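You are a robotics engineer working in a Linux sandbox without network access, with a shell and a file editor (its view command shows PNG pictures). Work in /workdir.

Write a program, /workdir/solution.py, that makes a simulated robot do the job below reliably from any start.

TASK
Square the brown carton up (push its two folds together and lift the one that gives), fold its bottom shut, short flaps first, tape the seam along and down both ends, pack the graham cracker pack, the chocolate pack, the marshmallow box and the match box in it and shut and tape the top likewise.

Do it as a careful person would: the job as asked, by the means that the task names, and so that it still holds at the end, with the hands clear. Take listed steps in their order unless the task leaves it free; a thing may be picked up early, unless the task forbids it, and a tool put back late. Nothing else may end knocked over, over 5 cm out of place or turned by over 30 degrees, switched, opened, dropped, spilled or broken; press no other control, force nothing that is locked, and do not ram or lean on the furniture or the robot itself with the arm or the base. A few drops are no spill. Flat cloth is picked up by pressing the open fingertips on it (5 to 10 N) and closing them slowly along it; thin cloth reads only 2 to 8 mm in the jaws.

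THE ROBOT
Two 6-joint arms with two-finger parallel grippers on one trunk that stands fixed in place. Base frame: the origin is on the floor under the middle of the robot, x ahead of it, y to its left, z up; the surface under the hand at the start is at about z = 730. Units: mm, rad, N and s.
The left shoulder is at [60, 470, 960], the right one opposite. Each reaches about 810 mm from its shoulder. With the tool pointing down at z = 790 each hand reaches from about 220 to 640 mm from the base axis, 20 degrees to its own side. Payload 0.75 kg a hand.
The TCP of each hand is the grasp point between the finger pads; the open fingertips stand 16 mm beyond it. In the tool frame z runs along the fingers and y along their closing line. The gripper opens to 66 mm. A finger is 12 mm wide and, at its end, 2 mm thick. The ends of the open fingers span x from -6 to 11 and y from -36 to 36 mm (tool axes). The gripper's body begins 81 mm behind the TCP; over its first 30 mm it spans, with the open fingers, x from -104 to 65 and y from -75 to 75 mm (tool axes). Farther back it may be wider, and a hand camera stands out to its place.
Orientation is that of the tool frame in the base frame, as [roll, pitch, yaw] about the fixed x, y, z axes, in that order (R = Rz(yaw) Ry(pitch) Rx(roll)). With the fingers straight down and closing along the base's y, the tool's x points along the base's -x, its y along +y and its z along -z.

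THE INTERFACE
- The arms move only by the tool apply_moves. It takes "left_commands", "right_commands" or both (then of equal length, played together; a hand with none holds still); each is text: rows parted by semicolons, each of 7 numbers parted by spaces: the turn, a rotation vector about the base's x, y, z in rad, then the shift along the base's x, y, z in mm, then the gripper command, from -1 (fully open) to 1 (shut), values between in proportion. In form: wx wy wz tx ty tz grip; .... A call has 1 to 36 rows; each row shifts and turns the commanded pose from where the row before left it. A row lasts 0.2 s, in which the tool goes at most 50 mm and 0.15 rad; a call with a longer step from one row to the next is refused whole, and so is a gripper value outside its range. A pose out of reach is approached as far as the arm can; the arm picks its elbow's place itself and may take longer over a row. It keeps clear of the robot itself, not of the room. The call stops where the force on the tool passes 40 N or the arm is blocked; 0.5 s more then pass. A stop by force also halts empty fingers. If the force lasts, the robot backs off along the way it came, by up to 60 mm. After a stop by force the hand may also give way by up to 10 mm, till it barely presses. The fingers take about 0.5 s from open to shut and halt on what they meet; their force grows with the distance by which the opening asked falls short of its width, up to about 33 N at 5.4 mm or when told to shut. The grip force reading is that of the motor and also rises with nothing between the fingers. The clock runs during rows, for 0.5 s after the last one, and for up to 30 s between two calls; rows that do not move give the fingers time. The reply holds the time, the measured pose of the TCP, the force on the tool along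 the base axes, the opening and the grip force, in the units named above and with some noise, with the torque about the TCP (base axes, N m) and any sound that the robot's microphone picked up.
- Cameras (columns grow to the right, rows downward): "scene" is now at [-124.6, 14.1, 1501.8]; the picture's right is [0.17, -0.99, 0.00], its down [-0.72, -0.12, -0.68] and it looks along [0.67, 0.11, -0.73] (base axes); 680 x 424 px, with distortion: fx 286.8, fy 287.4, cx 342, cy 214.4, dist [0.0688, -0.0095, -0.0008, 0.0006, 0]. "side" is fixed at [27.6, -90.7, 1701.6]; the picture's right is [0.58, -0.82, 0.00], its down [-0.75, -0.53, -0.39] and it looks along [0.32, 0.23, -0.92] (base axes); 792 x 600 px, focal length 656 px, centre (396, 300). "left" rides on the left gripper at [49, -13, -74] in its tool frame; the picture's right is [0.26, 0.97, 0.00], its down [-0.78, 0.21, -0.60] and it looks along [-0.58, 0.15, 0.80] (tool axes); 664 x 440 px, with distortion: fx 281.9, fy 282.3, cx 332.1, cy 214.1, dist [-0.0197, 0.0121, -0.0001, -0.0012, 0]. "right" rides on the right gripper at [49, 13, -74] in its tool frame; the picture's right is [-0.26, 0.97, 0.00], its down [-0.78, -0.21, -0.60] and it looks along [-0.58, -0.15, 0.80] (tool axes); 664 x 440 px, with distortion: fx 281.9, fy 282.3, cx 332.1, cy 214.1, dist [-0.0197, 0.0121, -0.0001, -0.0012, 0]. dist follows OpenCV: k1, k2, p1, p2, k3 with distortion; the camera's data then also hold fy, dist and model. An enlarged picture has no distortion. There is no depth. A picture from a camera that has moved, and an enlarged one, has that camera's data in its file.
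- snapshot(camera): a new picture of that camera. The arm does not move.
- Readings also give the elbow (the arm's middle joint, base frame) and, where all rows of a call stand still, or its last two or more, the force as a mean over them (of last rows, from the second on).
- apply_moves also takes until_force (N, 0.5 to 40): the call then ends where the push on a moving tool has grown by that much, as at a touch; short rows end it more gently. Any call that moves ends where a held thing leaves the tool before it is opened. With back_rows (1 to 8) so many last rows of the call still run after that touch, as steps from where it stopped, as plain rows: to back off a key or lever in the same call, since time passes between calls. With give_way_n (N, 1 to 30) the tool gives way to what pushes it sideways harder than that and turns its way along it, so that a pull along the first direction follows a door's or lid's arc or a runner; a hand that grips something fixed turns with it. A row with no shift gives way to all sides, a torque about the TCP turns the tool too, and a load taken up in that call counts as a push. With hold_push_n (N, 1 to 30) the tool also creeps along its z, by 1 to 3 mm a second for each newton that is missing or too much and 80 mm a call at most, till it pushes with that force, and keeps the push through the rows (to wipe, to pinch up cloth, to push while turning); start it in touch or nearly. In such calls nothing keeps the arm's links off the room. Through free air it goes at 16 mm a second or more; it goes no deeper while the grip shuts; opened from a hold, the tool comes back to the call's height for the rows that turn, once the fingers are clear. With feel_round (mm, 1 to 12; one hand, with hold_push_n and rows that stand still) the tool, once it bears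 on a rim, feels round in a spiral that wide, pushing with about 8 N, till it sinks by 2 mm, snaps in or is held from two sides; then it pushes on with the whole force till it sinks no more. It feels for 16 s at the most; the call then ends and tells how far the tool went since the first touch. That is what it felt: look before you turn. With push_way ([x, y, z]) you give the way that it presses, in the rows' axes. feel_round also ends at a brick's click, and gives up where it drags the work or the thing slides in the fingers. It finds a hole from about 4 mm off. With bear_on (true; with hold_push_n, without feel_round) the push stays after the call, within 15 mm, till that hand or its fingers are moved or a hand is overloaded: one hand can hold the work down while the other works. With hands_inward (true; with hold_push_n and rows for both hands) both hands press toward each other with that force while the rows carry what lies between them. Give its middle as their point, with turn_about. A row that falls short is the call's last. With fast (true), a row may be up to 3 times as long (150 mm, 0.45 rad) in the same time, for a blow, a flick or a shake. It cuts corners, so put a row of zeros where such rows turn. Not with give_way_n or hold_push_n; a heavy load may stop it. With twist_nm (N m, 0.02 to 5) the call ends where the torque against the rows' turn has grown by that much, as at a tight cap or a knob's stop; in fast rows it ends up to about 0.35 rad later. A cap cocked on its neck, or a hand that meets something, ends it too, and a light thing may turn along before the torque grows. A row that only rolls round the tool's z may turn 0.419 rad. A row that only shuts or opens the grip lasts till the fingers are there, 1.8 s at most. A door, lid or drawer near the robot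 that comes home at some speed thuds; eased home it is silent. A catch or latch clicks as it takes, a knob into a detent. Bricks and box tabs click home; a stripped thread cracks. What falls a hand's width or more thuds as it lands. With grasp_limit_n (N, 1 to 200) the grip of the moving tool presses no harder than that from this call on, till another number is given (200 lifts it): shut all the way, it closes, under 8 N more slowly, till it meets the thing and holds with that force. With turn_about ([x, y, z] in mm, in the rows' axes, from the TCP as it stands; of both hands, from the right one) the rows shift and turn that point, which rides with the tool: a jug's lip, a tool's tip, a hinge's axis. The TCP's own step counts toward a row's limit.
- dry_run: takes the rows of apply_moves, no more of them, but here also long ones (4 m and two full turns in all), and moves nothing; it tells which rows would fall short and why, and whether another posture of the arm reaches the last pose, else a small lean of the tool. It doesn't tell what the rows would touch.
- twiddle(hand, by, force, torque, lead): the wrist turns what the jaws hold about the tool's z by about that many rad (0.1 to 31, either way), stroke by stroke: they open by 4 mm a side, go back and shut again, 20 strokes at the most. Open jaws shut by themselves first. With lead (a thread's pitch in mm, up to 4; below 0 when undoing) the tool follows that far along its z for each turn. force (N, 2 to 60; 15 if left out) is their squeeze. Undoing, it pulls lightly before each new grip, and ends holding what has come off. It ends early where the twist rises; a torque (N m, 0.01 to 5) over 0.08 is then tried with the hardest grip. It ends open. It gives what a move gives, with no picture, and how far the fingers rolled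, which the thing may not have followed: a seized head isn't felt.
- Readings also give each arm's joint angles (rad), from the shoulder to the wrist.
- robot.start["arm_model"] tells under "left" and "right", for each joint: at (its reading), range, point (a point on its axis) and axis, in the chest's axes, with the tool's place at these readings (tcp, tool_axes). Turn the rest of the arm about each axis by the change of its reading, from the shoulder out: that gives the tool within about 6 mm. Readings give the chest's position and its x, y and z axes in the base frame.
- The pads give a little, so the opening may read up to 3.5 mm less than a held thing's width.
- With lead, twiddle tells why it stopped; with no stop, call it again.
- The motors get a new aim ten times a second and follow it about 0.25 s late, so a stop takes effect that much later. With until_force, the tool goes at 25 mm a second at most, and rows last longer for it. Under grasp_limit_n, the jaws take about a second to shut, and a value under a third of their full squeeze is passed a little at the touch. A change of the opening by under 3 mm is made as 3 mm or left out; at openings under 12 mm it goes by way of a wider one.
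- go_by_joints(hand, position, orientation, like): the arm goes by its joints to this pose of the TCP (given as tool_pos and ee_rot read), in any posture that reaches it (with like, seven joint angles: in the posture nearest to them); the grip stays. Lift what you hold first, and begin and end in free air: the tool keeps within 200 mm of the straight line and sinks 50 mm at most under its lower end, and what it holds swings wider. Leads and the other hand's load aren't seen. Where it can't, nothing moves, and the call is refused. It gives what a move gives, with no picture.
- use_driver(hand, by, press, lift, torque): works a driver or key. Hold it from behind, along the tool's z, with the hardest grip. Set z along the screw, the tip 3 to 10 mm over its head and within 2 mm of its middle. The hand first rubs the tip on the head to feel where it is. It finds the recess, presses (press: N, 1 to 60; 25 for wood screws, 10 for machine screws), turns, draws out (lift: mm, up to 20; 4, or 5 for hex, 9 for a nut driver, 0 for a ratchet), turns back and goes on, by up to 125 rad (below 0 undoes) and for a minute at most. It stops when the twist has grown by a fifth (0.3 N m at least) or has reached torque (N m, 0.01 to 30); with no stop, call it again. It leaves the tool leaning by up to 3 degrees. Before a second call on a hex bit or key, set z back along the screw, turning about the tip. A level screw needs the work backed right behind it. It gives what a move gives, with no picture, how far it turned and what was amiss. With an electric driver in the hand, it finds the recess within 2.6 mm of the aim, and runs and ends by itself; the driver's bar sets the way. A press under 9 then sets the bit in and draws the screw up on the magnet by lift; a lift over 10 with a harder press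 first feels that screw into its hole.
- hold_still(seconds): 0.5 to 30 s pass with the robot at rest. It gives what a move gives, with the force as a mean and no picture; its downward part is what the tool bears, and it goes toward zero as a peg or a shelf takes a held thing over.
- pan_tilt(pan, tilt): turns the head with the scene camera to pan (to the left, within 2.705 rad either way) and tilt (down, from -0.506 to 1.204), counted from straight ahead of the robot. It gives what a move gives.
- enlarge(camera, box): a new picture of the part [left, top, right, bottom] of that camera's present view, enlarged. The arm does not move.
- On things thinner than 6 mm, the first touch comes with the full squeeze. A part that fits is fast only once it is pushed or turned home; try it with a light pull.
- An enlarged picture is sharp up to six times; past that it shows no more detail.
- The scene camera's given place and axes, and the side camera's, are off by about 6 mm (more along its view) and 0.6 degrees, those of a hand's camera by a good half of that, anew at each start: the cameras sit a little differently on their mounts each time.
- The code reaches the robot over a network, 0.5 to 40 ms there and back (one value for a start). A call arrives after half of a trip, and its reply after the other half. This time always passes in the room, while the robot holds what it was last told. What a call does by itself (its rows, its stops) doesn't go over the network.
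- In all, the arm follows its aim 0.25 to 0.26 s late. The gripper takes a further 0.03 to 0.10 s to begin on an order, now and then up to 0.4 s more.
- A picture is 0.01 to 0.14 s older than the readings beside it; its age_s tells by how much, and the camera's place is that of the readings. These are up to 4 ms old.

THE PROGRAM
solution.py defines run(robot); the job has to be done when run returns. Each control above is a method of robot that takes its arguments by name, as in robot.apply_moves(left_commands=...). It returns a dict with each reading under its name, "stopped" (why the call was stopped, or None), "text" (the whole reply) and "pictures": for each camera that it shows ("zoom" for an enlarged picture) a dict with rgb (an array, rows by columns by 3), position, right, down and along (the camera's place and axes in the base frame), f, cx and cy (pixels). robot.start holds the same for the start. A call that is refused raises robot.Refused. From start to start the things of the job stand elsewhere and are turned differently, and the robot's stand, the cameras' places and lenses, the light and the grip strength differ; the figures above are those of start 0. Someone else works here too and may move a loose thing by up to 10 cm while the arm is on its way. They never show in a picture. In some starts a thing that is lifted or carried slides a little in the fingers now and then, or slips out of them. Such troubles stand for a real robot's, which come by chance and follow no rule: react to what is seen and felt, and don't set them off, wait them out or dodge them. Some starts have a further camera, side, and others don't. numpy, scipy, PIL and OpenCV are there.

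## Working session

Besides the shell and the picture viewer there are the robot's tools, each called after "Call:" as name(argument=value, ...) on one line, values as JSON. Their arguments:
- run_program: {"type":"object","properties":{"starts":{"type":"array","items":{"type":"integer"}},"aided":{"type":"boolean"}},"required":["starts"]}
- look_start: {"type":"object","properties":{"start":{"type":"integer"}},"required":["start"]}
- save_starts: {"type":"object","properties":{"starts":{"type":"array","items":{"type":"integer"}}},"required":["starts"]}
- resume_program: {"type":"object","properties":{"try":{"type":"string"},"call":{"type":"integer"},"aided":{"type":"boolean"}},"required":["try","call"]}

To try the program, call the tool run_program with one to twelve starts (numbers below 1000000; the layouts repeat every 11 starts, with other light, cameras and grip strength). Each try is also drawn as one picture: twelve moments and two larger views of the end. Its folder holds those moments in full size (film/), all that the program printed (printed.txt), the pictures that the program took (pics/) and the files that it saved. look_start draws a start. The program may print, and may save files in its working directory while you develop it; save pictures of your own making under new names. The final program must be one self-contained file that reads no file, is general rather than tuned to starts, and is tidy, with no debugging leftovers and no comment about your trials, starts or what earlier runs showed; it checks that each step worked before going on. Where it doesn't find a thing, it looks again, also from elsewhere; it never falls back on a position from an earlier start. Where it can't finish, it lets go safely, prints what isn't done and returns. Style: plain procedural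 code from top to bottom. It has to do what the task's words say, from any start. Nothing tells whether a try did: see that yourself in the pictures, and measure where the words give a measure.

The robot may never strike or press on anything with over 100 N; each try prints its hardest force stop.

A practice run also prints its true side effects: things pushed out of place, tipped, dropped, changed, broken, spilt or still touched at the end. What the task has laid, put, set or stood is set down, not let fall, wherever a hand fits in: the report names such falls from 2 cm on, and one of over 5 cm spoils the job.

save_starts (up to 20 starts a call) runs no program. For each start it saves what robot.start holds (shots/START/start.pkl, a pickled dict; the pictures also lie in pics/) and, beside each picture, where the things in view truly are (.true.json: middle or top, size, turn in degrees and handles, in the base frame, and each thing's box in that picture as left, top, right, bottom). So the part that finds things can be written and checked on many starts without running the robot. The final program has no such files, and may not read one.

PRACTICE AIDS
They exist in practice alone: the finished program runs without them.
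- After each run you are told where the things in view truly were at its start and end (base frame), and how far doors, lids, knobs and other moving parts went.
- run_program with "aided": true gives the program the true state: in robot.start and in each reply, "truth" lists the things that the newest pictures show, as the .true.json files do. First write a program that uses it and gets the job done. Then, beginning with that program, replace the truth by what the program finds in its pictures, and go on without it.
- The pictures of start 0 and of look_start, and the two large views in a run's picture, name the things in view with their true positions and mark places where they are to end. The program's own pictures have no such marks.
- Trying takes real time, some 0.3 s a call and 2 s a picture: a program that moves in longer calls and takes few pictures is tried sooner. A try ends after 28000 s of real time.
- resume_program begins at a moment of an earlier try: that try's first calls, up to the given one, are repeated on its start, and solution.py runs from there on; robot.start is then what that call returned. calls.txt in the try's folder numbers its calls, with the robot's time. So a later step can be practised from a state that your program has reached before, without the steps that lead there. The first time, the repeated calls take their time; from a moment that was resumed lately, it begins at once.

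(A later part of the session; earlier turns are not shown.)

Call:
run_program(starts=[16,24,27,19,26,22,35,38,39,43,34,36], aided=true)

```text
start 16: the program ran to its end; ended at 1386 s after 841 calls; force stops 0; side effects: none; picture: runs/101_start16/film.png
truly, at the start (base frame, mm): brown carton middle [420.0, 32.0, 732.0], turned -80.0 degrees; graham cracker pack middle [233.0, 279.0, 750.0], turned -79.0 degrees; brown carton inside top [376.0, 24.0, 813.0], turned -80.0 degrees; chocolate pack middle [334.0, 307.0, 743.0], turned -88.0 degrees; marshmallow box middle [490.0, 386.0, 751.0], turned -136.0 degrees; match box middle [454.0, 224.0, 743.0], turned 7.0 degrees; brown carton left bottom flap middle [328.0, 51.0, 738.0], turned to 0.0 degrees (shut 90.0, open 0.0); brown carton front bottom flap middle [330.0, 15.0, 732.0], turned to 0.0 degrees (shut 90.0, open 0.0); brown carton left wall middle [414.0, 66.0, 738.0], turned to 2.0 degrees (shut 90.0, open 0.0); brown carton back bottom flap middle [359.0, -142.0, 741.0], turned to 0.0 degrees (shut 90.0, open 0.0); brown carton back wall middle [449.0, -125.0, 741.0], turned to 178.0 degrees (shut 90.0, open 0.0); brown carton left top flap middle [500.0, 82.0, 738.0], turned to 0.0 degrees (shut 90.0, open 0.0); brown carton front top flap middle [510.0, 49.0, 732.0], turned to 0.0 degrees (shut 90.0, open 0.0); brown carton back top flap middle [539.0, -109.0, 741.0], turned to 0.0 degrees (shut 90.0, open 0.0); red tape gun middle [438.0, -366.0, 759.0], turned 33.0 degrees
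truly, at the end (base frame, mm): brown carton middle [423.0, -42.0, 782.0], turned -11.0 degrees; graham cracker pack middle [411.0, -125.0, 753.0], turned -100.0 degrees; brown carton inside top [407.0, -122.0, 738.0], turned -11.0 degrees; chocolate pack middle [344.0, -106.0, 750.0], turned -101.0 degrees; marshmallow box middle [410.0, -126.0, 794.0], turned -101.0 degrees; match box middle [480.0, -125.0, 750.0], turned -98.0 degrees; red tape gun middle [441.0, -366.0, 759.0], turned 33.0 degrees; brown carton back wall middle [394.0, -203.0, 782.0], turned to 91.0 degrees (shut 90.0, open 0.0); brown carton back top flap middle [401.0, -163.0, 833.0], turned to 90.3 degrees (shut 90.0, open 0.0)
truly, parts that move: brown carton left bottom flap turns from 90 (shut) to 0 (open) degrees: 0 at the start, 0 to 144.4 on the way, 89.7 at the end; brown carton front bottom flap turns from 90 (shut) to 0 (open) degrees: 0 at the start, -0.4 to 90.3 on the way, 90 at the end; brown carton left wall turns from 90 (shut) to 0 (open) degrees: 2 at the start, 2 to 135 on the way, 89 at the end; brown carton back bottom flap turns from 90 (shut) to 0 (open) degrees: 0 at the start, -15.1 to 90.3 on the way, 90 at the end; brown carton back wall turns from 90 (shut) to 0 (open) degrees: 178 at the start, 45 to 178 on the way, 91 at the end; brown carton left top flap turns from 90 (shut) to 0 (open) degrees: 0 at the start, 0 to 142.9 on the way, 90 at the end; brown carton front top flap turns from 90 (shut) to 0 (open) degrees: 0 at the start, -90.3 to 90.3 on the way, 90.3 at the end; brown carton back top flap turns from 90 (shut) to 0 (open) degrees: 0 at the start, -93.7 to 90.3 on the way, 90.3 at the end

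start 24: the program ran to its end; ended at 1493 s after 899 calls; force stops 0; side effects: none; picture: runs/101_start24/film.png
truly, at the start (base frame, mm): brown carton middle [439.0, -80.0, 732.0], turned -119.0 degrees; graham cracker pack middle [489.0, 311.0, 750.0], turned 13.0 degrees; brown carton inside top [400.0, -59.0, 813.0], turned -119.0 degrees; chocolate pack middle [403.0, 165.0, 743.0], turned -96.0 degrees; marshmallow box middle [642.0, 262.0, 751.0], turned 76.0 degrees; match box middle [525.0, 90.0, 743.0], turned -6.0 degrees; brown carton front bottom flap middle [359.0, -36.0, 732.0], turned to 0.0 degrees (shut 90.0, open 0.0); brown carton back bottom flap middle [283.0, -177.0, 741.0], turned to 0.0 degrees (shut 90.0, open 0.0); brown carton left bottom flap middle [379.0, -7.0, 738.0], turned to 0.0 degrees (shut 90.0, open 0.0); brown carton right bottom flap middle [269.0, -210.0, 735.0], turned to -0.0 degrees (shut 90.0, open 0.0); brown carton back wall middle [363.0, -221.0, 741.0], turned to 178.0 degrees (shut 90.0, open 0.0); brown carton left wall middle [456.0, -49.0, 738.0], turned to 2.0 degrees (shut 90.0, open 0.0); brown carton front top flap middle [519.0, -124.0, 732.0], turned to 0.0 degrees (shut 90.0, open 0.0); brown carton left top flap middle [533.0, -91.0, 738.0], turned to 0.0 degrees (shut 90.0, open 0.0); brown carton back top flap middle [443.0, -264.0, 741.0], turned to 0.0 degrees (shut 90.0, open 0.0); red tape gun middle [464.0, -404.0, 759.0], turned 14.0 degrees
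truly, at the end (base frame, mm): brown carton middle [413.0, -42.0, 782.0], turned -11.0 degrees; graham cracker pack middle [404.0, -117.0, 753.0], turned -101.0 degrees; brown carton inside top [398.0, -122.0, 738.0], turned -11.0 degrees; chocolate pack middle [332.0, -117.0, 750.0], turned -101.0 degrees; marshmallow box middle [404.0, -117.0, 794.0], turned -101.0 degrees; match box middle [473.0, -130.0, 750.0], turned -100.0 degrees; red tape gun middle [461.0, -403.0, 759.0], turned 15.0 degrees; brown carton back wall middle [385.0, -203.0, 782.0], turned to 91.0 degrees (shut 90.0, open 0.0); brown carton back top flap middle [393.0, -163.0, 833.0], turned to 90.3 degrees (shut 90.0, open 0.0)
truly, parts that move: brown carton front bottom flap turns from 90 (shut) to 0 (open) degrees: 0 at the start, 0 to 90.3 on the way, 90 at the end; brown carton back bottom flap turns from 90 (shut) to 0 (open) degrees: 0 at the start, -14.9 to 90.3 on the way, 90 at the end; brown carton left bottom flap turns from 90 (shut) to 0 (open) degrees: 0 at the start, 0 to 143.7 on the way, 89.7 at the end; brown carton right bottom flap turns from 90 (shut) to 0 (open) degrees: -0 at the start, -0 to 142.7 on the way, 89.7 at the end; brown carton back wall turns from 90 (shut) to 0 (open) degrees: 178 at the start, 45 to 178 on the way, 91 at the end; brown carton left wall turns from 90 (shut) to 0 (open) degrees: 2 at the start, 2 to 135 on the way, 89 at the end; brown carton front top flap turns from 90 (shut) to 0 (open) degrees: 0 at the start, -90 to 90.3 on the way, 90.3 at the end; brown carton left top flap turns from 90 (shut) to 0 (open) degrees: 0 at the start, 0 to 143 on the way, 90 at the end
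Trying again, as the fingers missed their grip.

start 27: the program ran to its end; ended at 1558 s after 919 calls; force stops 0; side effects: none; picture: runs/101_start27/film.png
truly, at the start (base frame, mm): brown carton middle [420.0, 32.0, 732.0], turned -80.0 degrees; graham cracker pack middle [233.0, 279.0, 750.0], turned -79.0 degrees; brown carton inside top [376.0, 24.0, 813.0], turned -80.0 degrees; chocolate pack middle [334.0, 307.0, 743.0], turned -88.0 degrees; marshmallow box middle [490.0, 386.0, 751.0], turned -136.0 degrees; match box middle [454.0, 224.0, 743.0], turned 7.0 degrees; brown carton front bottom flap middle [330.0, 15.0, 732.0], turned to 0.0 degrees (shut 90.0, open 0.0); brown carton left bottom flap middle [328.0, 51.0, 738.0], turned to 0.0 degrees (shut 90.0, open 0.0); brown carton left wall middle [414.0, 66.0, 738.0], turned to 2.0 degrees (shut 90.0, open 0.0); brown carton back bottom flap middle [359.0, -142.0, 741.0], turned to 0.0 degrees (shut 90.0, open 0.0); brown carton back wall middle [449.0, -125.0, 741.0], turned to 178.0 degrees (shut 90.0, open 0.0); brown carton left top flap middle [500.0, 82.0, 738.0], turned to 0.0 degrees (shut 90.0, open 0.0); brown carton front top flap middle [510.0, 49.0, 732.0], turned to 0.0 degrees (shut 90.0, open 0.0); brown carton back top flap middle [539.0, -109.0, 741.0], turned to 0.0 degrees (shut 90.0, open 0.0); red tape gun middle [438.0, -366.0, 759.0], turned 33.0 degrees; leaflet middle [742.0, -72.0, 863.0], turned -95.0 degrees
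truly, at the end (base frame, mm): brown carton middle [417.0, -32.0, 782.0], turned -11.0 degrees; graham cracker pack middle [404.0, -108.0, 753.0], turned -101.0 degrees; chocolate pack middle [339.0, -99.0, 750.0], turned -102.0 degrees; marshmallow box middle [403.0, -116.0, 794.0], turned -100.0 degrees; match box middle [477.0, -118.0, 750.0], turned 80.0 degrees; red tape gun middle [442.0, -365.0, 759.0], turned 33.0 degrees; brown carton back wall middle [388.0, -193.0, 782.0], turned to 90.8 degrees (shut 90.0, open 0.0); brown carton back top flap middle [396.0, -153.0, 833.0], turned to 90.3 degrees (shut 90.0, open 0.0)
truly, parts that move: brown carton front bottom flap turns from 90 (shut) to 0 (open) degrees: 0 at the start, -0.9 to 90.3 on the way, 90 at the end; brown carton left bottom flap turns from 90 (shut) to 0 (open) degrees: 0 at the start, 0 to 143.9 on the way, 89.7 at the end; brown carton left wall turns from 90 (shut) to 0 (open) degrees: 2 at the start, 2 to 135 on the way, 89.2 at the end; brown carton back bottom flap turns from 90 (shut) to 0 (open) degrees: 0 at the start, -14.3 to 90.3 on the way, 90 at the end; brown carton back wall turns from 90 (shut) to 0 (open) degrees: 178 at the start, 45 to 178 on the way, 90.8 at the end; brown carton left top flap turns from 90 (shut) to 0 (open) degrees: 0 at the start, 0 to 143.2 on the way, 90 at the end; brown carton front top flap turns from 90 (shut) to 0 (open) degrees: 0 at the start, -92.5 to 90.3 on the way, 90.3 at the end; brown carton back top flap turns from 90 (shut) to 0 (open) degrees: 0 at the start, -91 to 90.3 on the way, 90.3 at the end
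Taping again, as a part of the seam is bare.

start 19: the program ran to its end; ended at 1576 s after 942 calls; force stops 0; side effects: none; picture: runs/101_start19/film.png
truly, at the start (base frame, mm): brown carton middle [370.0, 19.0, 732.0], turned -68.0 degrees; graham cracker pack middle [284.0, 259.0, 750.0], turned -86.0 degrees; brown carton inside top [329.0, 2.0, 813.0], turned -68.0 degrees; chocolate pack middle [372.0, 323.0, 743.0], turned -87.0 degrees; marshmallow box middle [504.0, 303.0, 751.0], turned -97.0 degrees; match box middle [601.0, 321.0, 743.0], turned -47.0 degrees; brown carton left wall middle [357.0, 51.0, 738.0], turned to 2.0 degrees (shut 90.0, open 0.0); brown carton left bottom flap middle [276.0, 18.0, 738.0], turned to 0.0 degrees (shut 90.0, open 0.0); brown carton front bottom flap middle [286.0, -16.0, 732.0], turned to 0.0 degrees (shut 90.0, open 0.0); brown carton left top flap middle [438.0, 85.0, 738.0], turned to 0.0 degrees (shut 90.0, open 0.0); brown carton back wall middle [431.0, -129.0, 741.0], turned to 178.0 degrees (shut 90.0, open 0.0); brown carton front top flap middle [455.0, 54.0, 732.0], turned to 0.0 degrees (shut 90.0, open 0.0); brown carton back bottom flap middle [347.0, -164.0, 741.0], turned to 0.0 degrees (shut 90.0, open 0.0); brown carton back top flap middle [516.0, -94.0, 741.0], turned to 0.0 degrees (shut 90.0, open 0.0); leaflet middle [756.0, -81.0, 863.0], turned -103.0 degrees
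truly, at the end (base frame, mm): brown carton middle [424.0, -53.0, 782.0], turned -11.0 degrees; graham cracker pack middle [412.0, -133.0, 753.0], turned -101.0 degrees; chocolate pack middle [348.0, -111.0, 750.0], turned -104.0 degrees; marshmallow box middle [415.0, -130.0, 794.0], turned -102.0 degrees; match box middle [483.0, -139.0, 750.0], turned -100.0 degrees; red tape gun middle [410.0, -385.0, 759.0], turned -8.0 degrees; brown carton back wall middle [395.0, -214.0, 782.0], turned to 90.7 degrees (shut 90.0, open 0.0); brown carton back top flap middle [403.0, -174.0, 833.0], turned to 90.3 degrees (shut 90.0, open 0.0)
truly, parts that move: brown carton left wall turns from 90 (shut) to 0 (open) degrees: 2 at the start, 2 to 135 on the way, 89.3 at the end; brown carton left bottom flap turns from 90 (shut) to 0 (open) degrees: 0 at the start, 0 to 143.1 on the way, 89.7 at the end; brown carton front bottom flap turns from 90 (shut) to 0 (open) degrees: 0 at the start, 0 to 90.3 on the way, 90 at the end; brown carton left top flap turns from 90 (shut) to 0 (open) degrees: 0 at the start, 0 to 143.2 on the way, 90 at the end; brown carton back wall turns from 90 (shut) to 0 (open) degrees: 178 at the start, 45 to 178 on the way, 90.7 at the end; brown carton front top flap turns from 90 (shut) to 0 (open) degrees: 0 at the start, -94.2 to 90.3 on the way, 90.3 at the end; brown carton back bottom flap turns from 90 (shut) to 0 (open) degrees: 0 at the start, -14.7 to 90.3 on the way, 90 at the end; brown carton back top flap turns from 90 (shut) to 0 (open) degrees: 0 at the start, -92.9 to 90.3 on the way, 90.3 at the end
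Taping again, as a part of the seam is bare.

start 26: the program ran to its end; ended at 1391 s after 846 calls; force stops 0; side effects: none; picture: runs/101_start26/film.png
truly, at the start (base frame, mm): brown carton middle [400.0, -4.0, 732.0], turned -88.0 degrees; graham cracker pack middle [306.0, 280.0, 750.0], turned -117.0 degrees; brown carton inside top [355.0, -5.0, 813.0], turned -88.0 degrees; chocolate pack middle [407.0, 206.0, 743.0], turned -97.0 degrees; marshmallow box middle [530.0, 290.0, 751.0], turned 20.0 degrees; match box middle [576.0, 170.0, 743.0], turned 37.0 degrees; brown carton left bottom flap middle [311.0, 28.0, 738.0], turned to 0.0 degrees (shut 90.0, open 0.0); brown carton front bottom flap middle [309.0, -7.0, 732.0], turned to 0.0 degrees (shut 90.0, open 0.0); brown carton left wall middle [399.0, 31.0, 738.0], turned to 2.0 degrees (shut 90.0, open 0.0); brown carton back bottom flap middle [315.0, -167.0, 741.0], turned to 0.0 degrees (shut 90.0, open 0.0); brown carton back wall middle [406.0, -163.0, 741.0], turned to 178.0 degrees (shut 90.0, open 0.0); brown carton right bottom flap middle [320.0, -202.0, 735.0], turned to -0.0 degrees (shut 90.0, open 0.0); brown carton left top flap middle [486.0, 35.0, 738.0], turned to 0.0 degrees (shut 90.0, open 0.0); brown carton right wall middle [408.0, -199.0, 735.0], turned to 2.0 degrees (shut 90.0, open 0.0); brown carton front top flap middle [491.0, 0.0, 732.0], turned to 0.0 degrees (shut 90.0, open 0.0); brown carton back top flap middle [498.0, -160.0, 741.0], turned to 0.0 degrees (shut 90.0, open 0.0)
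truly, at the end (base frame, mm): brown carton middle [407.0, -34.0, 782.0], turned -12.0 degrees; graham cracker pack middle [392.0, -124.0, 753.0], turned -101.0 degrees; brown carton inside top [391.0, -114.0, 738.0], turned -12.0 degrees; chocolate pack middle [321.0, -107.0, 750.0], turned -101.0 degrees; marshmallow box middle [395.0, -110.0, 794.0], turned -102.0 degrees; match box middle [463.0, -124.0, 750.0], turned -100.0 degrees; red tape gun middle [533.0, -438.0, 759.0], turned -1.0 degrees; brown carton back wall middle [376.0, -194.0, 782.0], turned to 90.8 degrees (shut 90.0, open 0.0); brown carton back top flap middle [384.0, -154.0, 833.0], turned to 90.3 degrees (shut 90.0, open 0.0)
truly, parts that move: brown carton left bottom flap turns from 90 (shut) to 0 (open) degrees: 0 at the start, 0 to 143.8 on the way, 89.7 at the end; brown carton front bottom flap turns from 90 (shut) to 0 (open) degrees: 0 at the start, 0 to 90.3 on the way, 90 at the end; brown carton left wall turns from 90 (shut) to 0 (open) degrees: 2 at the start, 2 to 135 on the way, 89.2 at the end; brown carton back bottom flap turns from 90 (shut) to 0 (open) degrees: 0 at the start, -14.4 to 90.3 on the way, 90 at the end; brown carton back wall turns from 90 (shut) to 0 (open) degrees: 178 at the start, 45 to 178 on the way, 90.8 at the end; brown carton right bottom flap turns from 90 (shut) to 0 (open) degrees: -0 at the start, -0 to 143 on the way, 89.7 at the end; brown carton left top flap turns from 90 (shut) to 0 (open) degrees: 0 at the start, 0 to 143.4 on the way, 90 at the end; brown carton right wall turns from 90 (shut) to 0 (open) degrees: 2 at the start, 2 to 135 on the way, 89.2 at the end

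start 22: the program ran to its end; ended at 1443 s after 879 calls; force stops 0; side effects: none; picture: runs/101_start22/film.png
truly, at the start (base frame, mm): graham cracker pack middle [295.0, 337.0, 750.0], turned -72.0 degrees; brown carton inside top [340.0, -26.0, 813.0], turned -94.0 degrees; chocolate pack middle [383.0, 172.0, 743.0], turned -79.0 degrees; marshmallow box middle [476.0, 308.0, 751.0], turned -150.0 degrees; match box middle [539.0, 140.0, 743.0], turned 140.0 degrees; brown carton left bottom flap middle [299.0, 12.0, 738.0], turned to 0.0 degrees (shut 90.0, open 0.0); brown carton front bottom flap middle [293.0, -23.0, 732.0], turned to 0.0 degrees (shut 90.0, open 0.0); brown carton left wall middle [386.0, 6.0, 738.0], turned to 2.0 degrees (shut 90.0, open 0.0); brown carton back bottom flap middle [282.0, -182.0, 741.0], turned to 0.0 degrees (shut 90.0, open 0.0); brown carton back wall middle [373.0, -188.0, 741.0], turned to 178.0 degrees (shut 90.0, open 0.0); brown carton right bottom flap middle [283.0, -217.0, 735.0], turned to -0.0 degrees (shut 90.0, open 0.0); brown carton left top flap middle [474.0, 0.0, 738.0], turned to 0.0 degrees (shut 90.0, open 0.0); brown carton front top flap middle [475.0, -35.0, 732.0], turned to 0.0 degrees (shut 90.0, open 0.0); brown carton right wall middle [371.0, -224.0, 735.0], turned to 2.0 degrees (shut 90.0, open 0.0); brown carton back top flap middle [464.0, -195.0, 741.0], turned to 0.0 degrees (shut 90.0, open 0.0); brown carton right top flap middle [458.0, -229.0, 735.0], turned to -0.0 degrees (shut 90.0, open 0.0)
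truly, at the end (base frame, mm): graham cracker pack middle [394.0, -129.0, 753.0], turned -102.0 degrees; brown carton inside top [392.0, -122.0, 738.0], turned -12.0 degrees; chocolate pack middle [327.0, -113.0, 750.0], turned -103.0 degrees; marshmallow box middle [396.0, -115.0, 794.0], turned 78.0 degrees; match box middle [465.0, -135.0, 750.0], turned 77.0 degrees; red tape gun middle [474.0, -445.0, 759.0], turned 15.0 degrees; brown carton back wall middle [377.0, -202.0, 782.0], turned to 90.9 degrees (shut 90.0, open 0.0); brown carton back top flap middle [386.0, -162.0, 833.0], turned to 90.3 degrees (shut 90.0, open 0.0)
truly, parts that move: brown carton left bottom flap turns from 90 (shut) to 0 (open) degrees: 0 at the start, 0 to 143.7 on the way, 89.7 at the end; brown carton front bottom flap turns from 90 (shut) to 0 (open) degrees: 0 at the start, 0 to 90.3 on the way, 90 at the end; brown carton left wall turns from 90 (shut) to 0 (open) degrees: 2 at the start, 2 to 135 on the way, 89.1 at the end; brown carton back bottom flap turns from 90 (shut) to 0 (open) degrees: 0 at the start, -15.4 to 90.3 on the way, 90 at the end; brown carton back wall turns from 90 (shut) to 0 (open) degrees: 178 at the start, 45 to 178 on the way, 90.9 at the end; brown carton right bottom flap turns from 90 (shut) to 0 (open) degrees: -0 at the start, -0 to 143.6 on the way, 89.7 at the end; brown carton left top flap turns from 90 (shut) to 0 (open) degrees: 0 at the start, 0 to 142.9 on the way, 90 at the end; brown carton front top flap turns from 90 (shut) to 0 (open) degrees: 0 at the start, -90.7 to 90.3 on the way, 90.3 at the end
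Trying again, as the fingers missed their grip.

start 35: the program ran to its end; ended at 1564 s after 962 calls; force stops 0; side effects: none; picture: runs/101_start35/film.png
truly, at the start (base frame, mm): brown carton middle [439.0, -80.0, 732.0], turned -119.0 degrees; graham cracker pack middle [489.0, 311.0, 750.0], turned 13.0 degrees; brown carton inside top [400.0, -59.0, 813.0], turned -119.0 degrees; chocolate pack middle [403.0, 165.0, 743.0], turned -96.0 degrees; marshmallow box middle [642.0, 262.0, 751.0], turned 76.0 degrees; match box middle [525.0, 90.0, 743.0], turned -6.0 degrees; brown carton back bottom flap middle [283.0, -177.0, 741.0], turned to 0.0 degrees (shut 90.0, open 0.0); brown carton front bottom flap middle [359.0, -36.0, 732.0], turned to 0.0 degrees (shut 90.0, open 0.0); brown carton left bottom flap middle [379.0, -7.0, 738.0], turned to 0.0 degrees (shut 90.0, open 0.0); brown carton right bottom flap middle [269.0, -210.0, 735.0], turned to -0.0 degrees (shut 90.0, open 0.0); brown carton back wall middle [363.0, -221.0, 741.0], turned to 178.0 degrees (shut 90.0, open 0.0); brown carton left wall middle [456.0, -49.0, 738.0], turned to 2.0 degrees (shut 90.0, open 0.0); brown carton back top flap middle [443.0, -264.0, 741.0], turned to 0.0 degrees (shut 90.0, open 0.0); brown carton front top flap middle [519.0, -124.0, 732.0], turned to 0.0 degrees (shut 90.0, open 0.0); brown carton left top flap middle [533.0, -91.0, 738.0], turned to 0.0 degrees (shut 90.0, open 0.0)
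truly, at the end (base frame, mm): brown carton middle [417.0, -43.0, 782.0], turned -11.0 degrees; graham cracker pack middle [407.0, -118.0, 753.0], turned -101.0 degrees; brown carton inside top [402.0, -124.0, 738.0], turned -11.0 degrees; chocolate pack middle [336.0, -103.0, 750.0], turned -101.0 degrees; marshmallow box middle [406.0, -117.0, 794.0], turned -100.0 degrees; match box middle [478.0, -128.0, 750.0], turned -100.0 degrees; red tape gun middle [462.0, -402.0, 759.0], turned 15.0 degrees; brown carton back wall middle [389.0, -204.0, 782.0], turned to 91.0 degrees (shut 90.0, open 0.0); brown carton back top flap middle [397.0, -165.0, 833.0], turned to 90.3 degrees (shut 90.0, open 0.0)
truly, parts that move: brown carton back bottom flap turns from 90 (shut) to 0 (open) degrees: 0 at the start, -13.9 to 90.3 on the way, 90 at the end; brown carton front bottom flap turns from 90 (shut) to 0 (open) degrees: 0 at the start, -0.1 to 90.3 on the way, 90 at the end; brown carton left bottom flap turns from 90 (shut) to 0 (open) degrees: 0 at the start, 0 to 143.6 on the way, 89.7 at the end; brown carton right bottom flap turns from 90 (shut) to 0 (open) degrees: -0 at the start, -0 to 142.5 on the way, 89.7 at the end; brown carton back wall turns from 90 (shut) to 0 (open) degrees: 178 at the start, 45 to 178 on the way, 91 at the end; brown carton left wall turns from 90 (shut) to 0 (open) degrees: 2 at the start, 2 to 135 on the way, 89 at the end; brown carton back top flap turns from 90 (shut) to 0 (open) degrees: 0 at the start, -93.8 to 90.3 on the way, 90.3 at the end; brown carton front top flap turns from 90 (shut) to 0 (open) degrees: 0 at the start, -88.5 to 90.3 on the way, 90.3 at the end
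Trying again, as the fingers missed their grip.

start 38: the program ran to its end; ended at 1366 s after 814 calls; force stops 0; side effects: none; picture: runs/101_start38/film.png
truly, at the start (base frame, mm): brown carton middle [420.0, 32.0, 732.0], turned -80.0 degrees; graham cracker pack middle [233.0, 279.0, 750.0], turned -79.0 degrees; brown carton inside top [376.0, 24.0, 813.0], turned -80.0 degrees; chocolate pack middle [334.0, 307.0, 743.0], turned -88.0 degrees; marshmallow box middle [490.0, 386.0, 751.0], turned -136.0 degrees; match box middle [454.0, 224.0, 743.0], turned 7.0 degrees; brown carton left bottom flap middle [328.0, 51.0, 738.0], turned to 0.0 degrees (shut 90.0, open 0.0); brown carton front bottom flap middle [330.0, 15.0, 732.0], turned to 0.0 degrees (shut 90.0, open 0.0); brown carton left wall middle [414.0, 66.0, 738.0], turned to 2.0 degrees (shut 90.0, open 0.0); brown carton back bottom flap middle [359.0, -142.0, 741.0], turned to 0.0 degrees (shut 90.0, open 0.0); brown carton back wall middle [449.0, -125.0, 741.0], turned to 178.0 degrees (shut 90.0, open 0.0); brown carton left top flap middle [500.0, 82.0, 738.0], turned to 0.0 degrees (shut 90.0, open 0.0); brown carton front top flap middle [510.0, 49.0, 732.0], turned to 0.0 degrees (shut 90.0, open 0.0); brown carton back top flap middle [539.0, -109.0, 741.0], turned to 0.0 degrees (shut 90.0, open 0.0); red tape gun middle [438.0, -366.0, 759.0], turned 33.0 degrees
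truly, at the end (base frame, mm): brown carton middle [417.0, -29.0, 782.0], turned -11.0 degrees; graham cracker pack middle [405.0, -115.0, 753.0], turned -100.0 degrees; brown carton inside top [402.0, -110.0, 738.0], turned -11.0 degrees; chocolate pack middle [340.0, -95.0, 750.0], turned -102.0 degrees; marshmallow box middle [404.0, -111.0, 794.0], turned -101.0 degrees; match box middle [478.0, -114.0, 750.0], turned -99.0 degrees; red tape gun middle [442.0, -364.0, 759.0], turned 32.0 degrees; brown carton back wall middle [386.0, -190.0, 782.0], turned to 90.1 degrees (shut 90.0, open 0.0); brown carton back top flap middle [394.0, -150.0, 833.0], turned to 90.3 degrees (shut 90.0, open 0.0)
truly, parts that move: brown carton left bottom flap turns from 90 (shut) to 0 (open) degrees: 0 at the start, 0 to 143.8 on the way, 89.7 at the end; brown carton front bottom flap turns from 90 (shut) to 0 (open) degrees: 0 at the start, 0 to 90.3 on the way, 90 at the end; brown carton left wall turns from 90 (shut) to 0 (open) degrees: 2 at the start, 2 to 135 on the way, 89.9 at the end; brown carton back bottom flap turns from 90 (shut) to 0 (open) degrees: 0 at the start, -14.9 to 90.3 on the way, 90 at the end; brown carton back wall turns from 90 (shut) to 0 (open) degrees: 178 at the start, 45 to 178 on the way, 90.1 at the end; brown carton left top flap turns from 90 (shut) to 0 (open) degrees: 0 at the start, 0 to 142.9 on the way, 90 at the end; brown carton front top flap turns from 90 (shut) to 0 (open) degrees: 0 at the start, -89.5 to 90.3 on the way, 90.3 at the end; brown carton back top flap turns from 90 (shut) to 0 (open) degrees: 0 at the start, -89.2 to 90.3 on the way, 90.3 at the end

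start 39: the program ran to its end; ended at 1409 s after 843 calls; force stops 0; side effects: none; picture: runs/101_start39/film.png
truly, at the start (base frame, mm): brown carton middle [388.0, 40.0, 732.0], turned -88.0 degrees; graham cracker pack middle [253.0, 255.0, 750.0], turned -87.0 degrees; brown carton inside top [344.0, 39.0, 813.0], turned -88.0 degrees; chocolate pack middle [344.0, 247.0, 743.0], turned -94.0 degrees; marshmallow box middle [470.0, 338.0, 751.0], turned -94.0 degrees; match box middle [576.0, 254.0, 743.0], turned 98.0 degrees; brown carton back bottom flap middle [302.0, -122.0, 741.0], turned to 0.0 degrees (shut 90.0, open 0.0); brown carton front bottom flap middle [297.0, 38.0, 732.0], turned to 0.0 degrees (shut 90.0, open 0.0); brown carton left bottom flap middle [300.0, 73.0, 738.0], turned to 0.0 degrees (shut 90.0, open 0.0); brown carton back wall middle [393.0, -120.0, 741.0], turned to 178.0 degrees (shut 90.0, open 0.0); brown carton left wall middle [387.0, 75.0, 738.0], turned to 2.0 degrees (shut 90.0, open 0.0); brown carton back top flap middle [484.0, -117.0, 741.0], turned to 0.0 degrees (shut 90.0, open 0.0); brown carton front top flap middle [480.0, 43.0, 732.0], turned to 0.0 degrees (shut 90.0, open 0.0); brown carton left top flap middle [475.0, 78.0, 738.0], turned to 0.0 degrees (shut 90.0, open 0.0); red tape gun middle [417.0, -351.0, 759.0], turned 33.0 degrees
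truly, at the end (base frame, mm): brown carton middle [414.0, -41.0, 782.0], turned -11.0 degrees; graham cracker pack middle [400.0, -127.0, 753.0], turned -101.0 degrees; brown carton inside top [398.0, -121.0, 738.0], turned -11.0 degrees; chocolate pack middle [334.0, -103.0, 750.0], turned -102.0 degrees; marshmallow box middle [400.0, -128.0, 794.0], turned -102.0 degrees; match box middle [470.0, -133.0, 750.0], turned 79.0 degrees; red tape gun middle [417.0, -350.0, 759.0], turned 32.0 degrees; brown carton back wall middle [384.0, -202.0, 782.0], turned to 91.0 degrees (shut 90.0, open 0.0); brown carton back top flap middle [392.0, -162.0, 833.0], turned to 90.3 degrees (shut 90.0, open 0.0)
truly, parts that move: brown carton back bottom flap turns from 90 (shut) to 0 (open) degrees: 0 at the start, -14.7 to 90.3 on the way, 90 at the end; brown carton front bottom flap turns from 90 (shut) to 0 (open) degrees: 0 at the start, 0 to 90.3 on the way, 90 at the end; brown carton left bottom flap turns from 90 (shut) to 0 (open) degrees: 0 at the start, 0 to 143.8 on the way, 89.7 at the end; brown carton back wall turns from 90 (shut) to 0 (open) degrees: 178 at the start, 45 to 178 on the way, 91 at the end; brown carton left wall turns from 90 (shut) to 0 (open) degrees: 2 at the start, 2 to 135 on the way, 89 at the end; brown carton back top flap turns from 90 (shut) to 0 (open) degrees: 0 at the start, -91.1 to 90.3 on the way, 90.3 at the end; brown carton front top flap turns from 90 (shut) to 0 (open) degrees: 0 at the start, -88.8 to 90.3 on the way, 90.3 at the end; brown carton left top flap turns from 90 (shut) to 0 (open) degrees: 0 at the start, 0 to 142.9 on the way, 90 at the end
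Trying again, as a thing is not where it was.
Trying again, as the match box did not get to its place.

start 43: the program ran to its end; ended at 1388 s after 826 calls; force stops 0; side effects: none; picture: runs/101_start43/film.png
truly, at the start (base frame, mm): brown carton middle [460.0, 10.0, 732.0], turned -90.0 degrees; graham cracker pack middle [320.0, 268.0, 750.0], turned 77.0 degrees; brown carton inside top [415.0, 10.0, 813.0], turned -90.0 degrees; chocolate pack middle [426.0, 298.0, 743.0], turned 97.0 degrees; marshmallow box middle [516.0, 245.0, 751.0], turned -89.0 degrees; match box middle [670.0, 260.0, 743.0], turned 36.0 degrees; brown carton back bottom flap middle [369.0, -150.0, 741.0], turned to 0.0 degrees (shut 90.0, open 0.0); brown carton front bottom flap middle [369.0, 10.0, 732.0], turned to 0.0 degrees (shut 90.0, open 0.0); brown carton left bottom flap middle [373.0, 45.0, 738.0], turned to 0.0 degrees (shut 90.0, open 0.0); brown carton back wall middle [460.0, -150.0, 741.0], turned to 178.0 degrees (shut 90.0, open 0.0); brown carton left wall middle [460.0, 45.0, 738.0], turned to 2.0 degrees (shut 90.0, open 0.0); brown carton back top flap middle [551.0, -150.0, 741.0], turned to 0.0 degrees (shut 90.0, open 0.0); brown carton left top flap middle [547.0, 45.0, 738.0], turned to 0.0 degrees (shut 90.0, open 0.0); brown carton front top flap middle [551.0, 10.0, 732.0], turned to 0.0 degrees (shut 90.0, open 0.0)
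truly, at the end (base frame, mm): brown carton middle [419.0, -46.0, 782.0], turned -12.0 degrees; graham cracker pack middle [405.0, -129.0, 753.0], turned 78.0 degrees; chocolate pack middle [338.0, -110.0, 750.0], turned 79.0 degrees; marshmallow box middle [405.0, -132.0, 794.0], turned -102.0 degrees; match box middle [472.0, -143.0, 750.0], turned -100.0 degrees; red tape gun middle [474.0, -414.0, 759.0], turned 10.0 degrees; brown carton back wall middle [389.0, -207.0, 782.0], turned to 91.1 degrees (shut 90.0, open 0.0); brown carton back top flap middle [397.0, -167.0, 833.0], turned to 90.3 degrees (shut 90.0, open 0.0)
truly, parts that move: brown carton back bottom flap turns from 90 (shut) to 0 (open) degrees: 0 at the start, -13.2 to 90.3 on the way, 90 at the end; brown carton front bottom flap turns from 90 (shut) to 0 (open) degrees: 0 at the start, 0 to 90.3 on the way, 90 at the end; brown carton left bottom flap turns from 90 (shut) to 0 (open) degrees: 0 at the start, 0 to 144 on the way, 89.7 at the end; brown carton back wall turns from 90 (shut) to 0 (open) degrees: 178 at the start, 45 to 178 on the way, 91.1 at the end; brown carton left wall turns from 90 (shut) to 0 (open) degrees: 2 at the start, 2 to 135 on the way, 88.9 at the end; brown carton back top flap turns from 90 (shut) to 0 (open) degrees: 0 at the start, -90.9 to 90.3 on the way, 90.3 at the end; brown carton left top flap turns from 90 (shut) to 0 (open) degrees: 0 at the start, 0 to 143.2 on the way, 90 at the end; brown carton front top flap turns from 90 (shut) to 0 (open) degrees: 0 at the start, -89.8 to 90.3 on the way, 90.3 at the end

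start 34: the program ran to its end; ended at 1446 s after 887 calls; force stops 0; side effects: none; picture: runs/101_start34/film.png
truly, at the start (base frame, mm): brown carton middle [377.0, 23.0, 732.0], turned -57.0 degrees; graham cracker pack middle [358.0, 307.0, 750.0], turned 100.0 degrees; brown carton inside top [339.0, -1.0, 813.0], turned -57.0 degrees; chocolate pack middle [549.0, 248.0, 743.0], turned -86.0 degrees; marshmallow box middle [448.0, 300.0, 751.0], turned -83.0 degrees; match box middle [658.0, 205.0, 743.0], turned 140.0 degrees; brown carton left bottom flap middle [284.0, 5.0, 738.0], turned to 0.0 degrees (shut 90.0, open 0.0); brown carton front bottom flap middle [300.0, -26.0, 732.0], turned to 0.0 degrees (shut 90.0, open 0.0); brown carton left wall middle [358.0, 53.0, 738.0], turned to 2.0 degrees (shut 90.0, open 0.0); brown carton back bottom flap middle [387.0, -161.0, 741.0], turned to 0.0 degrees (shut 90.0, open 0.0); brown carton back wall middle [463.0, -111.0, 741.0], turned to 178.0 degrees (shut 90.0, open 0.0); brown carton left top flap middle [431.0, 100.0, 738.0], turned to 0.0 degrees (shut 90.0, open 0.0); brown carton front top flap middle [453.0, 73.0, 732.0], turned to 0.0 degrees (shut 90.0, open 0.0); brown carton back top flap middle [540.0, -62.0, 741.0], turned to 0.0 degrees (shut 90.0, open 0.0)
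truly, at the end (base frame, mm): brown carton middle [415.0, -33.0, 782.0], turned -12.0 degrees; graham cracker pack middle [398.0, -119.0, 753.0], turned 78.0 degrees; brown carton inside top [398.0, -113.0, 738.0], turned -12.0 degrees; chocolate pack middle [287.0, 164.0, 743.0], turned -85.0 degrees; marshmallow box middle [401.0, -117.0, 794.0], turned -101.0 degrees; match box middle [469.0, -123.0, 750.0], turned 79.0 degrees; red tape gun middle [408.0, -368.0, 759.0], turned 14.0 degrees; brown carton back wall middle [381.0, -193.0, 782.0], turned to 90.2 degrees (shut 90.0, open 0.0)
truly, parts that move: brown carton left bottom flap turns from 90 (shut) to 0 (open) degrees: 0 at the start, 0 to 143.8 on the way, 89.7 at the end; brown carton front bottom flap turns from 90 (shut) to 0 (open) degrees: 0 at the start, 0 to 90.3 on the way, 90 at the end; brown carton left wall turns from 90 (shut) to 0 (open) degrees: 2 at the start, 2 to 135 on the way, 89.8 at the end; brown carton back bottom flap turns from 90 (shut) to 0 (open) degrees: 0 at the start, -14.1 to 90.3 on the way, 90 at the end; brown carton back wall turns from 90 (shut) to 0 (open) degrees: 178 at the start, 45 to 178 on the way, 90.2 at the end; brown carton left top flap turns from 90 (shut) to 0 (open) degrees: 0 at the start, 0 to 142.6 on the way, 90 at the end; brown carton front top flap turns from 90 (shut) to 0 (open) degrees: 0 at the start, -89.3 to 90.3 on the way, 90.3 at the end; brown carton back top flap turns from 90 (shut) to 0 (open) degrees: 0 at the start, -94.3 to 90.3 on the way, 90.3 at the end

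start 36: the program ran to its end; ended at 1364 s after 834 calls; force stops 0; side effects: none; picture: runs/101_start36/film.png
truly, at the start (base frame, mm): graham cracker pack middle [323.0, 296.0, 750.0], turned -99.0 degrees; brown carton inside top [348.0, -27.0, 813.0], turned -66.0 degrees; chocolate pack middle [413.0, 215.0, 743.0], turned -90.0 degrees; marshmallow box middle [534.0, 270.0, 751.0], turned -111.0 degrees; match box middle [585.0, 124.0, 743.0], turned 83.0 degrees; brown carton front bottom flap middle [305.0, -46.0, 732.0], turned to 0.0 degrees (shut 90.0, open 0.0); brown carton back bottom flap middle [371.0, -192.0, 741.0], turned to 0.0 degrees (shut 90.0, open 0.0); brown carton left bottom flap middle [295.0, -12.0, 738.0], turned to 0.0 degrees (shut 90.0, open 0.0); brown carton back wall middle [454.0, -155.0, 741.0], turned to 178.0 degrees (shut 90.0, open 0.0); brown carton left wall middle [374.0, 23.0, 738.0], turned to 2.0 degrees (shut 90.0, open 0.0); brown carton front top flap middle [472.0, 29.0, 732.0], turned to 0.0 degrees (shut 90.0, open 0.0); brown carton back top flap middle [538.0, -117.0, 741.0], turned to 0.0 degrees (shut 90.0, open 0.0); brown carton left top flap middle [454.0, 59.0, 738.0], turned to 0.0 degrees (shut 90.0, open 0.0); red tape gun middle [582.0, -378.0, 759.0], turned 32.0 degrees
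truly, at the end (base frame, mm): graham cracker pack middle [410.0, -121.0, 753.0], turned -99.0 degrees; chocolate pack middle [343.0, -108.0, 750.0], turned -99.0 degrees; marshmallow box middle [411.0, -123.0, 794.0], turned -100.0 degrees; match box middle [481.0, -131.0, 750.0], turned 81.0 degrees; brown carton back wall middle [395.0, -200.0, 782.0], turned to 90.9 degrees (shut 90.0, open 0.0); brown carton back top flap middle [402.0, -159.0, 833.0], turned to 90.3 degrees (shut 90.0, open 0.0)
truly, parts that move: brown carton front bottom flap turns from 90 (shut) to 0 (open) degrees: 0 at the start, 0 to 90.3 on the way, 90 at the end; brown carton back bottom flap turns from 90 (shut) to 0 (open) degrees: 0 at the start, -14.6 to 90.3 on the way, 90 at the end; brown carton left bottom flap turns from 90 (shut) to 0 (open) degrees: 0 at the start, 0 to 144.1 on the way, 89.7 at the end; brown carton back wall turns from 90 (shut) to 0 (open) degrees: 178 at the start, 45 to 178 on the way, 90.9 at the end; brown carton left wall turns from 90 (shut) to 0 (open) degrees: 2 at the start, 2 to 135 on the way, 89.1 at the end; brown carton front top flap turns from 90 (shut) to 0 (open) degrees: 0 at the start, -90.5 to 90.3 on the way, 90.3 at the end; brown carton back top flap turns from 90 (shut) to 0 (open) degrees: 0 at the start, -89 to 90.3 on the way, 90.3 at the end; brown carton left top flap turns from 90 (shut) to 0 (open) degrees: 0 at the start, 0 to 142.8 on the way, 90 at the end
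```

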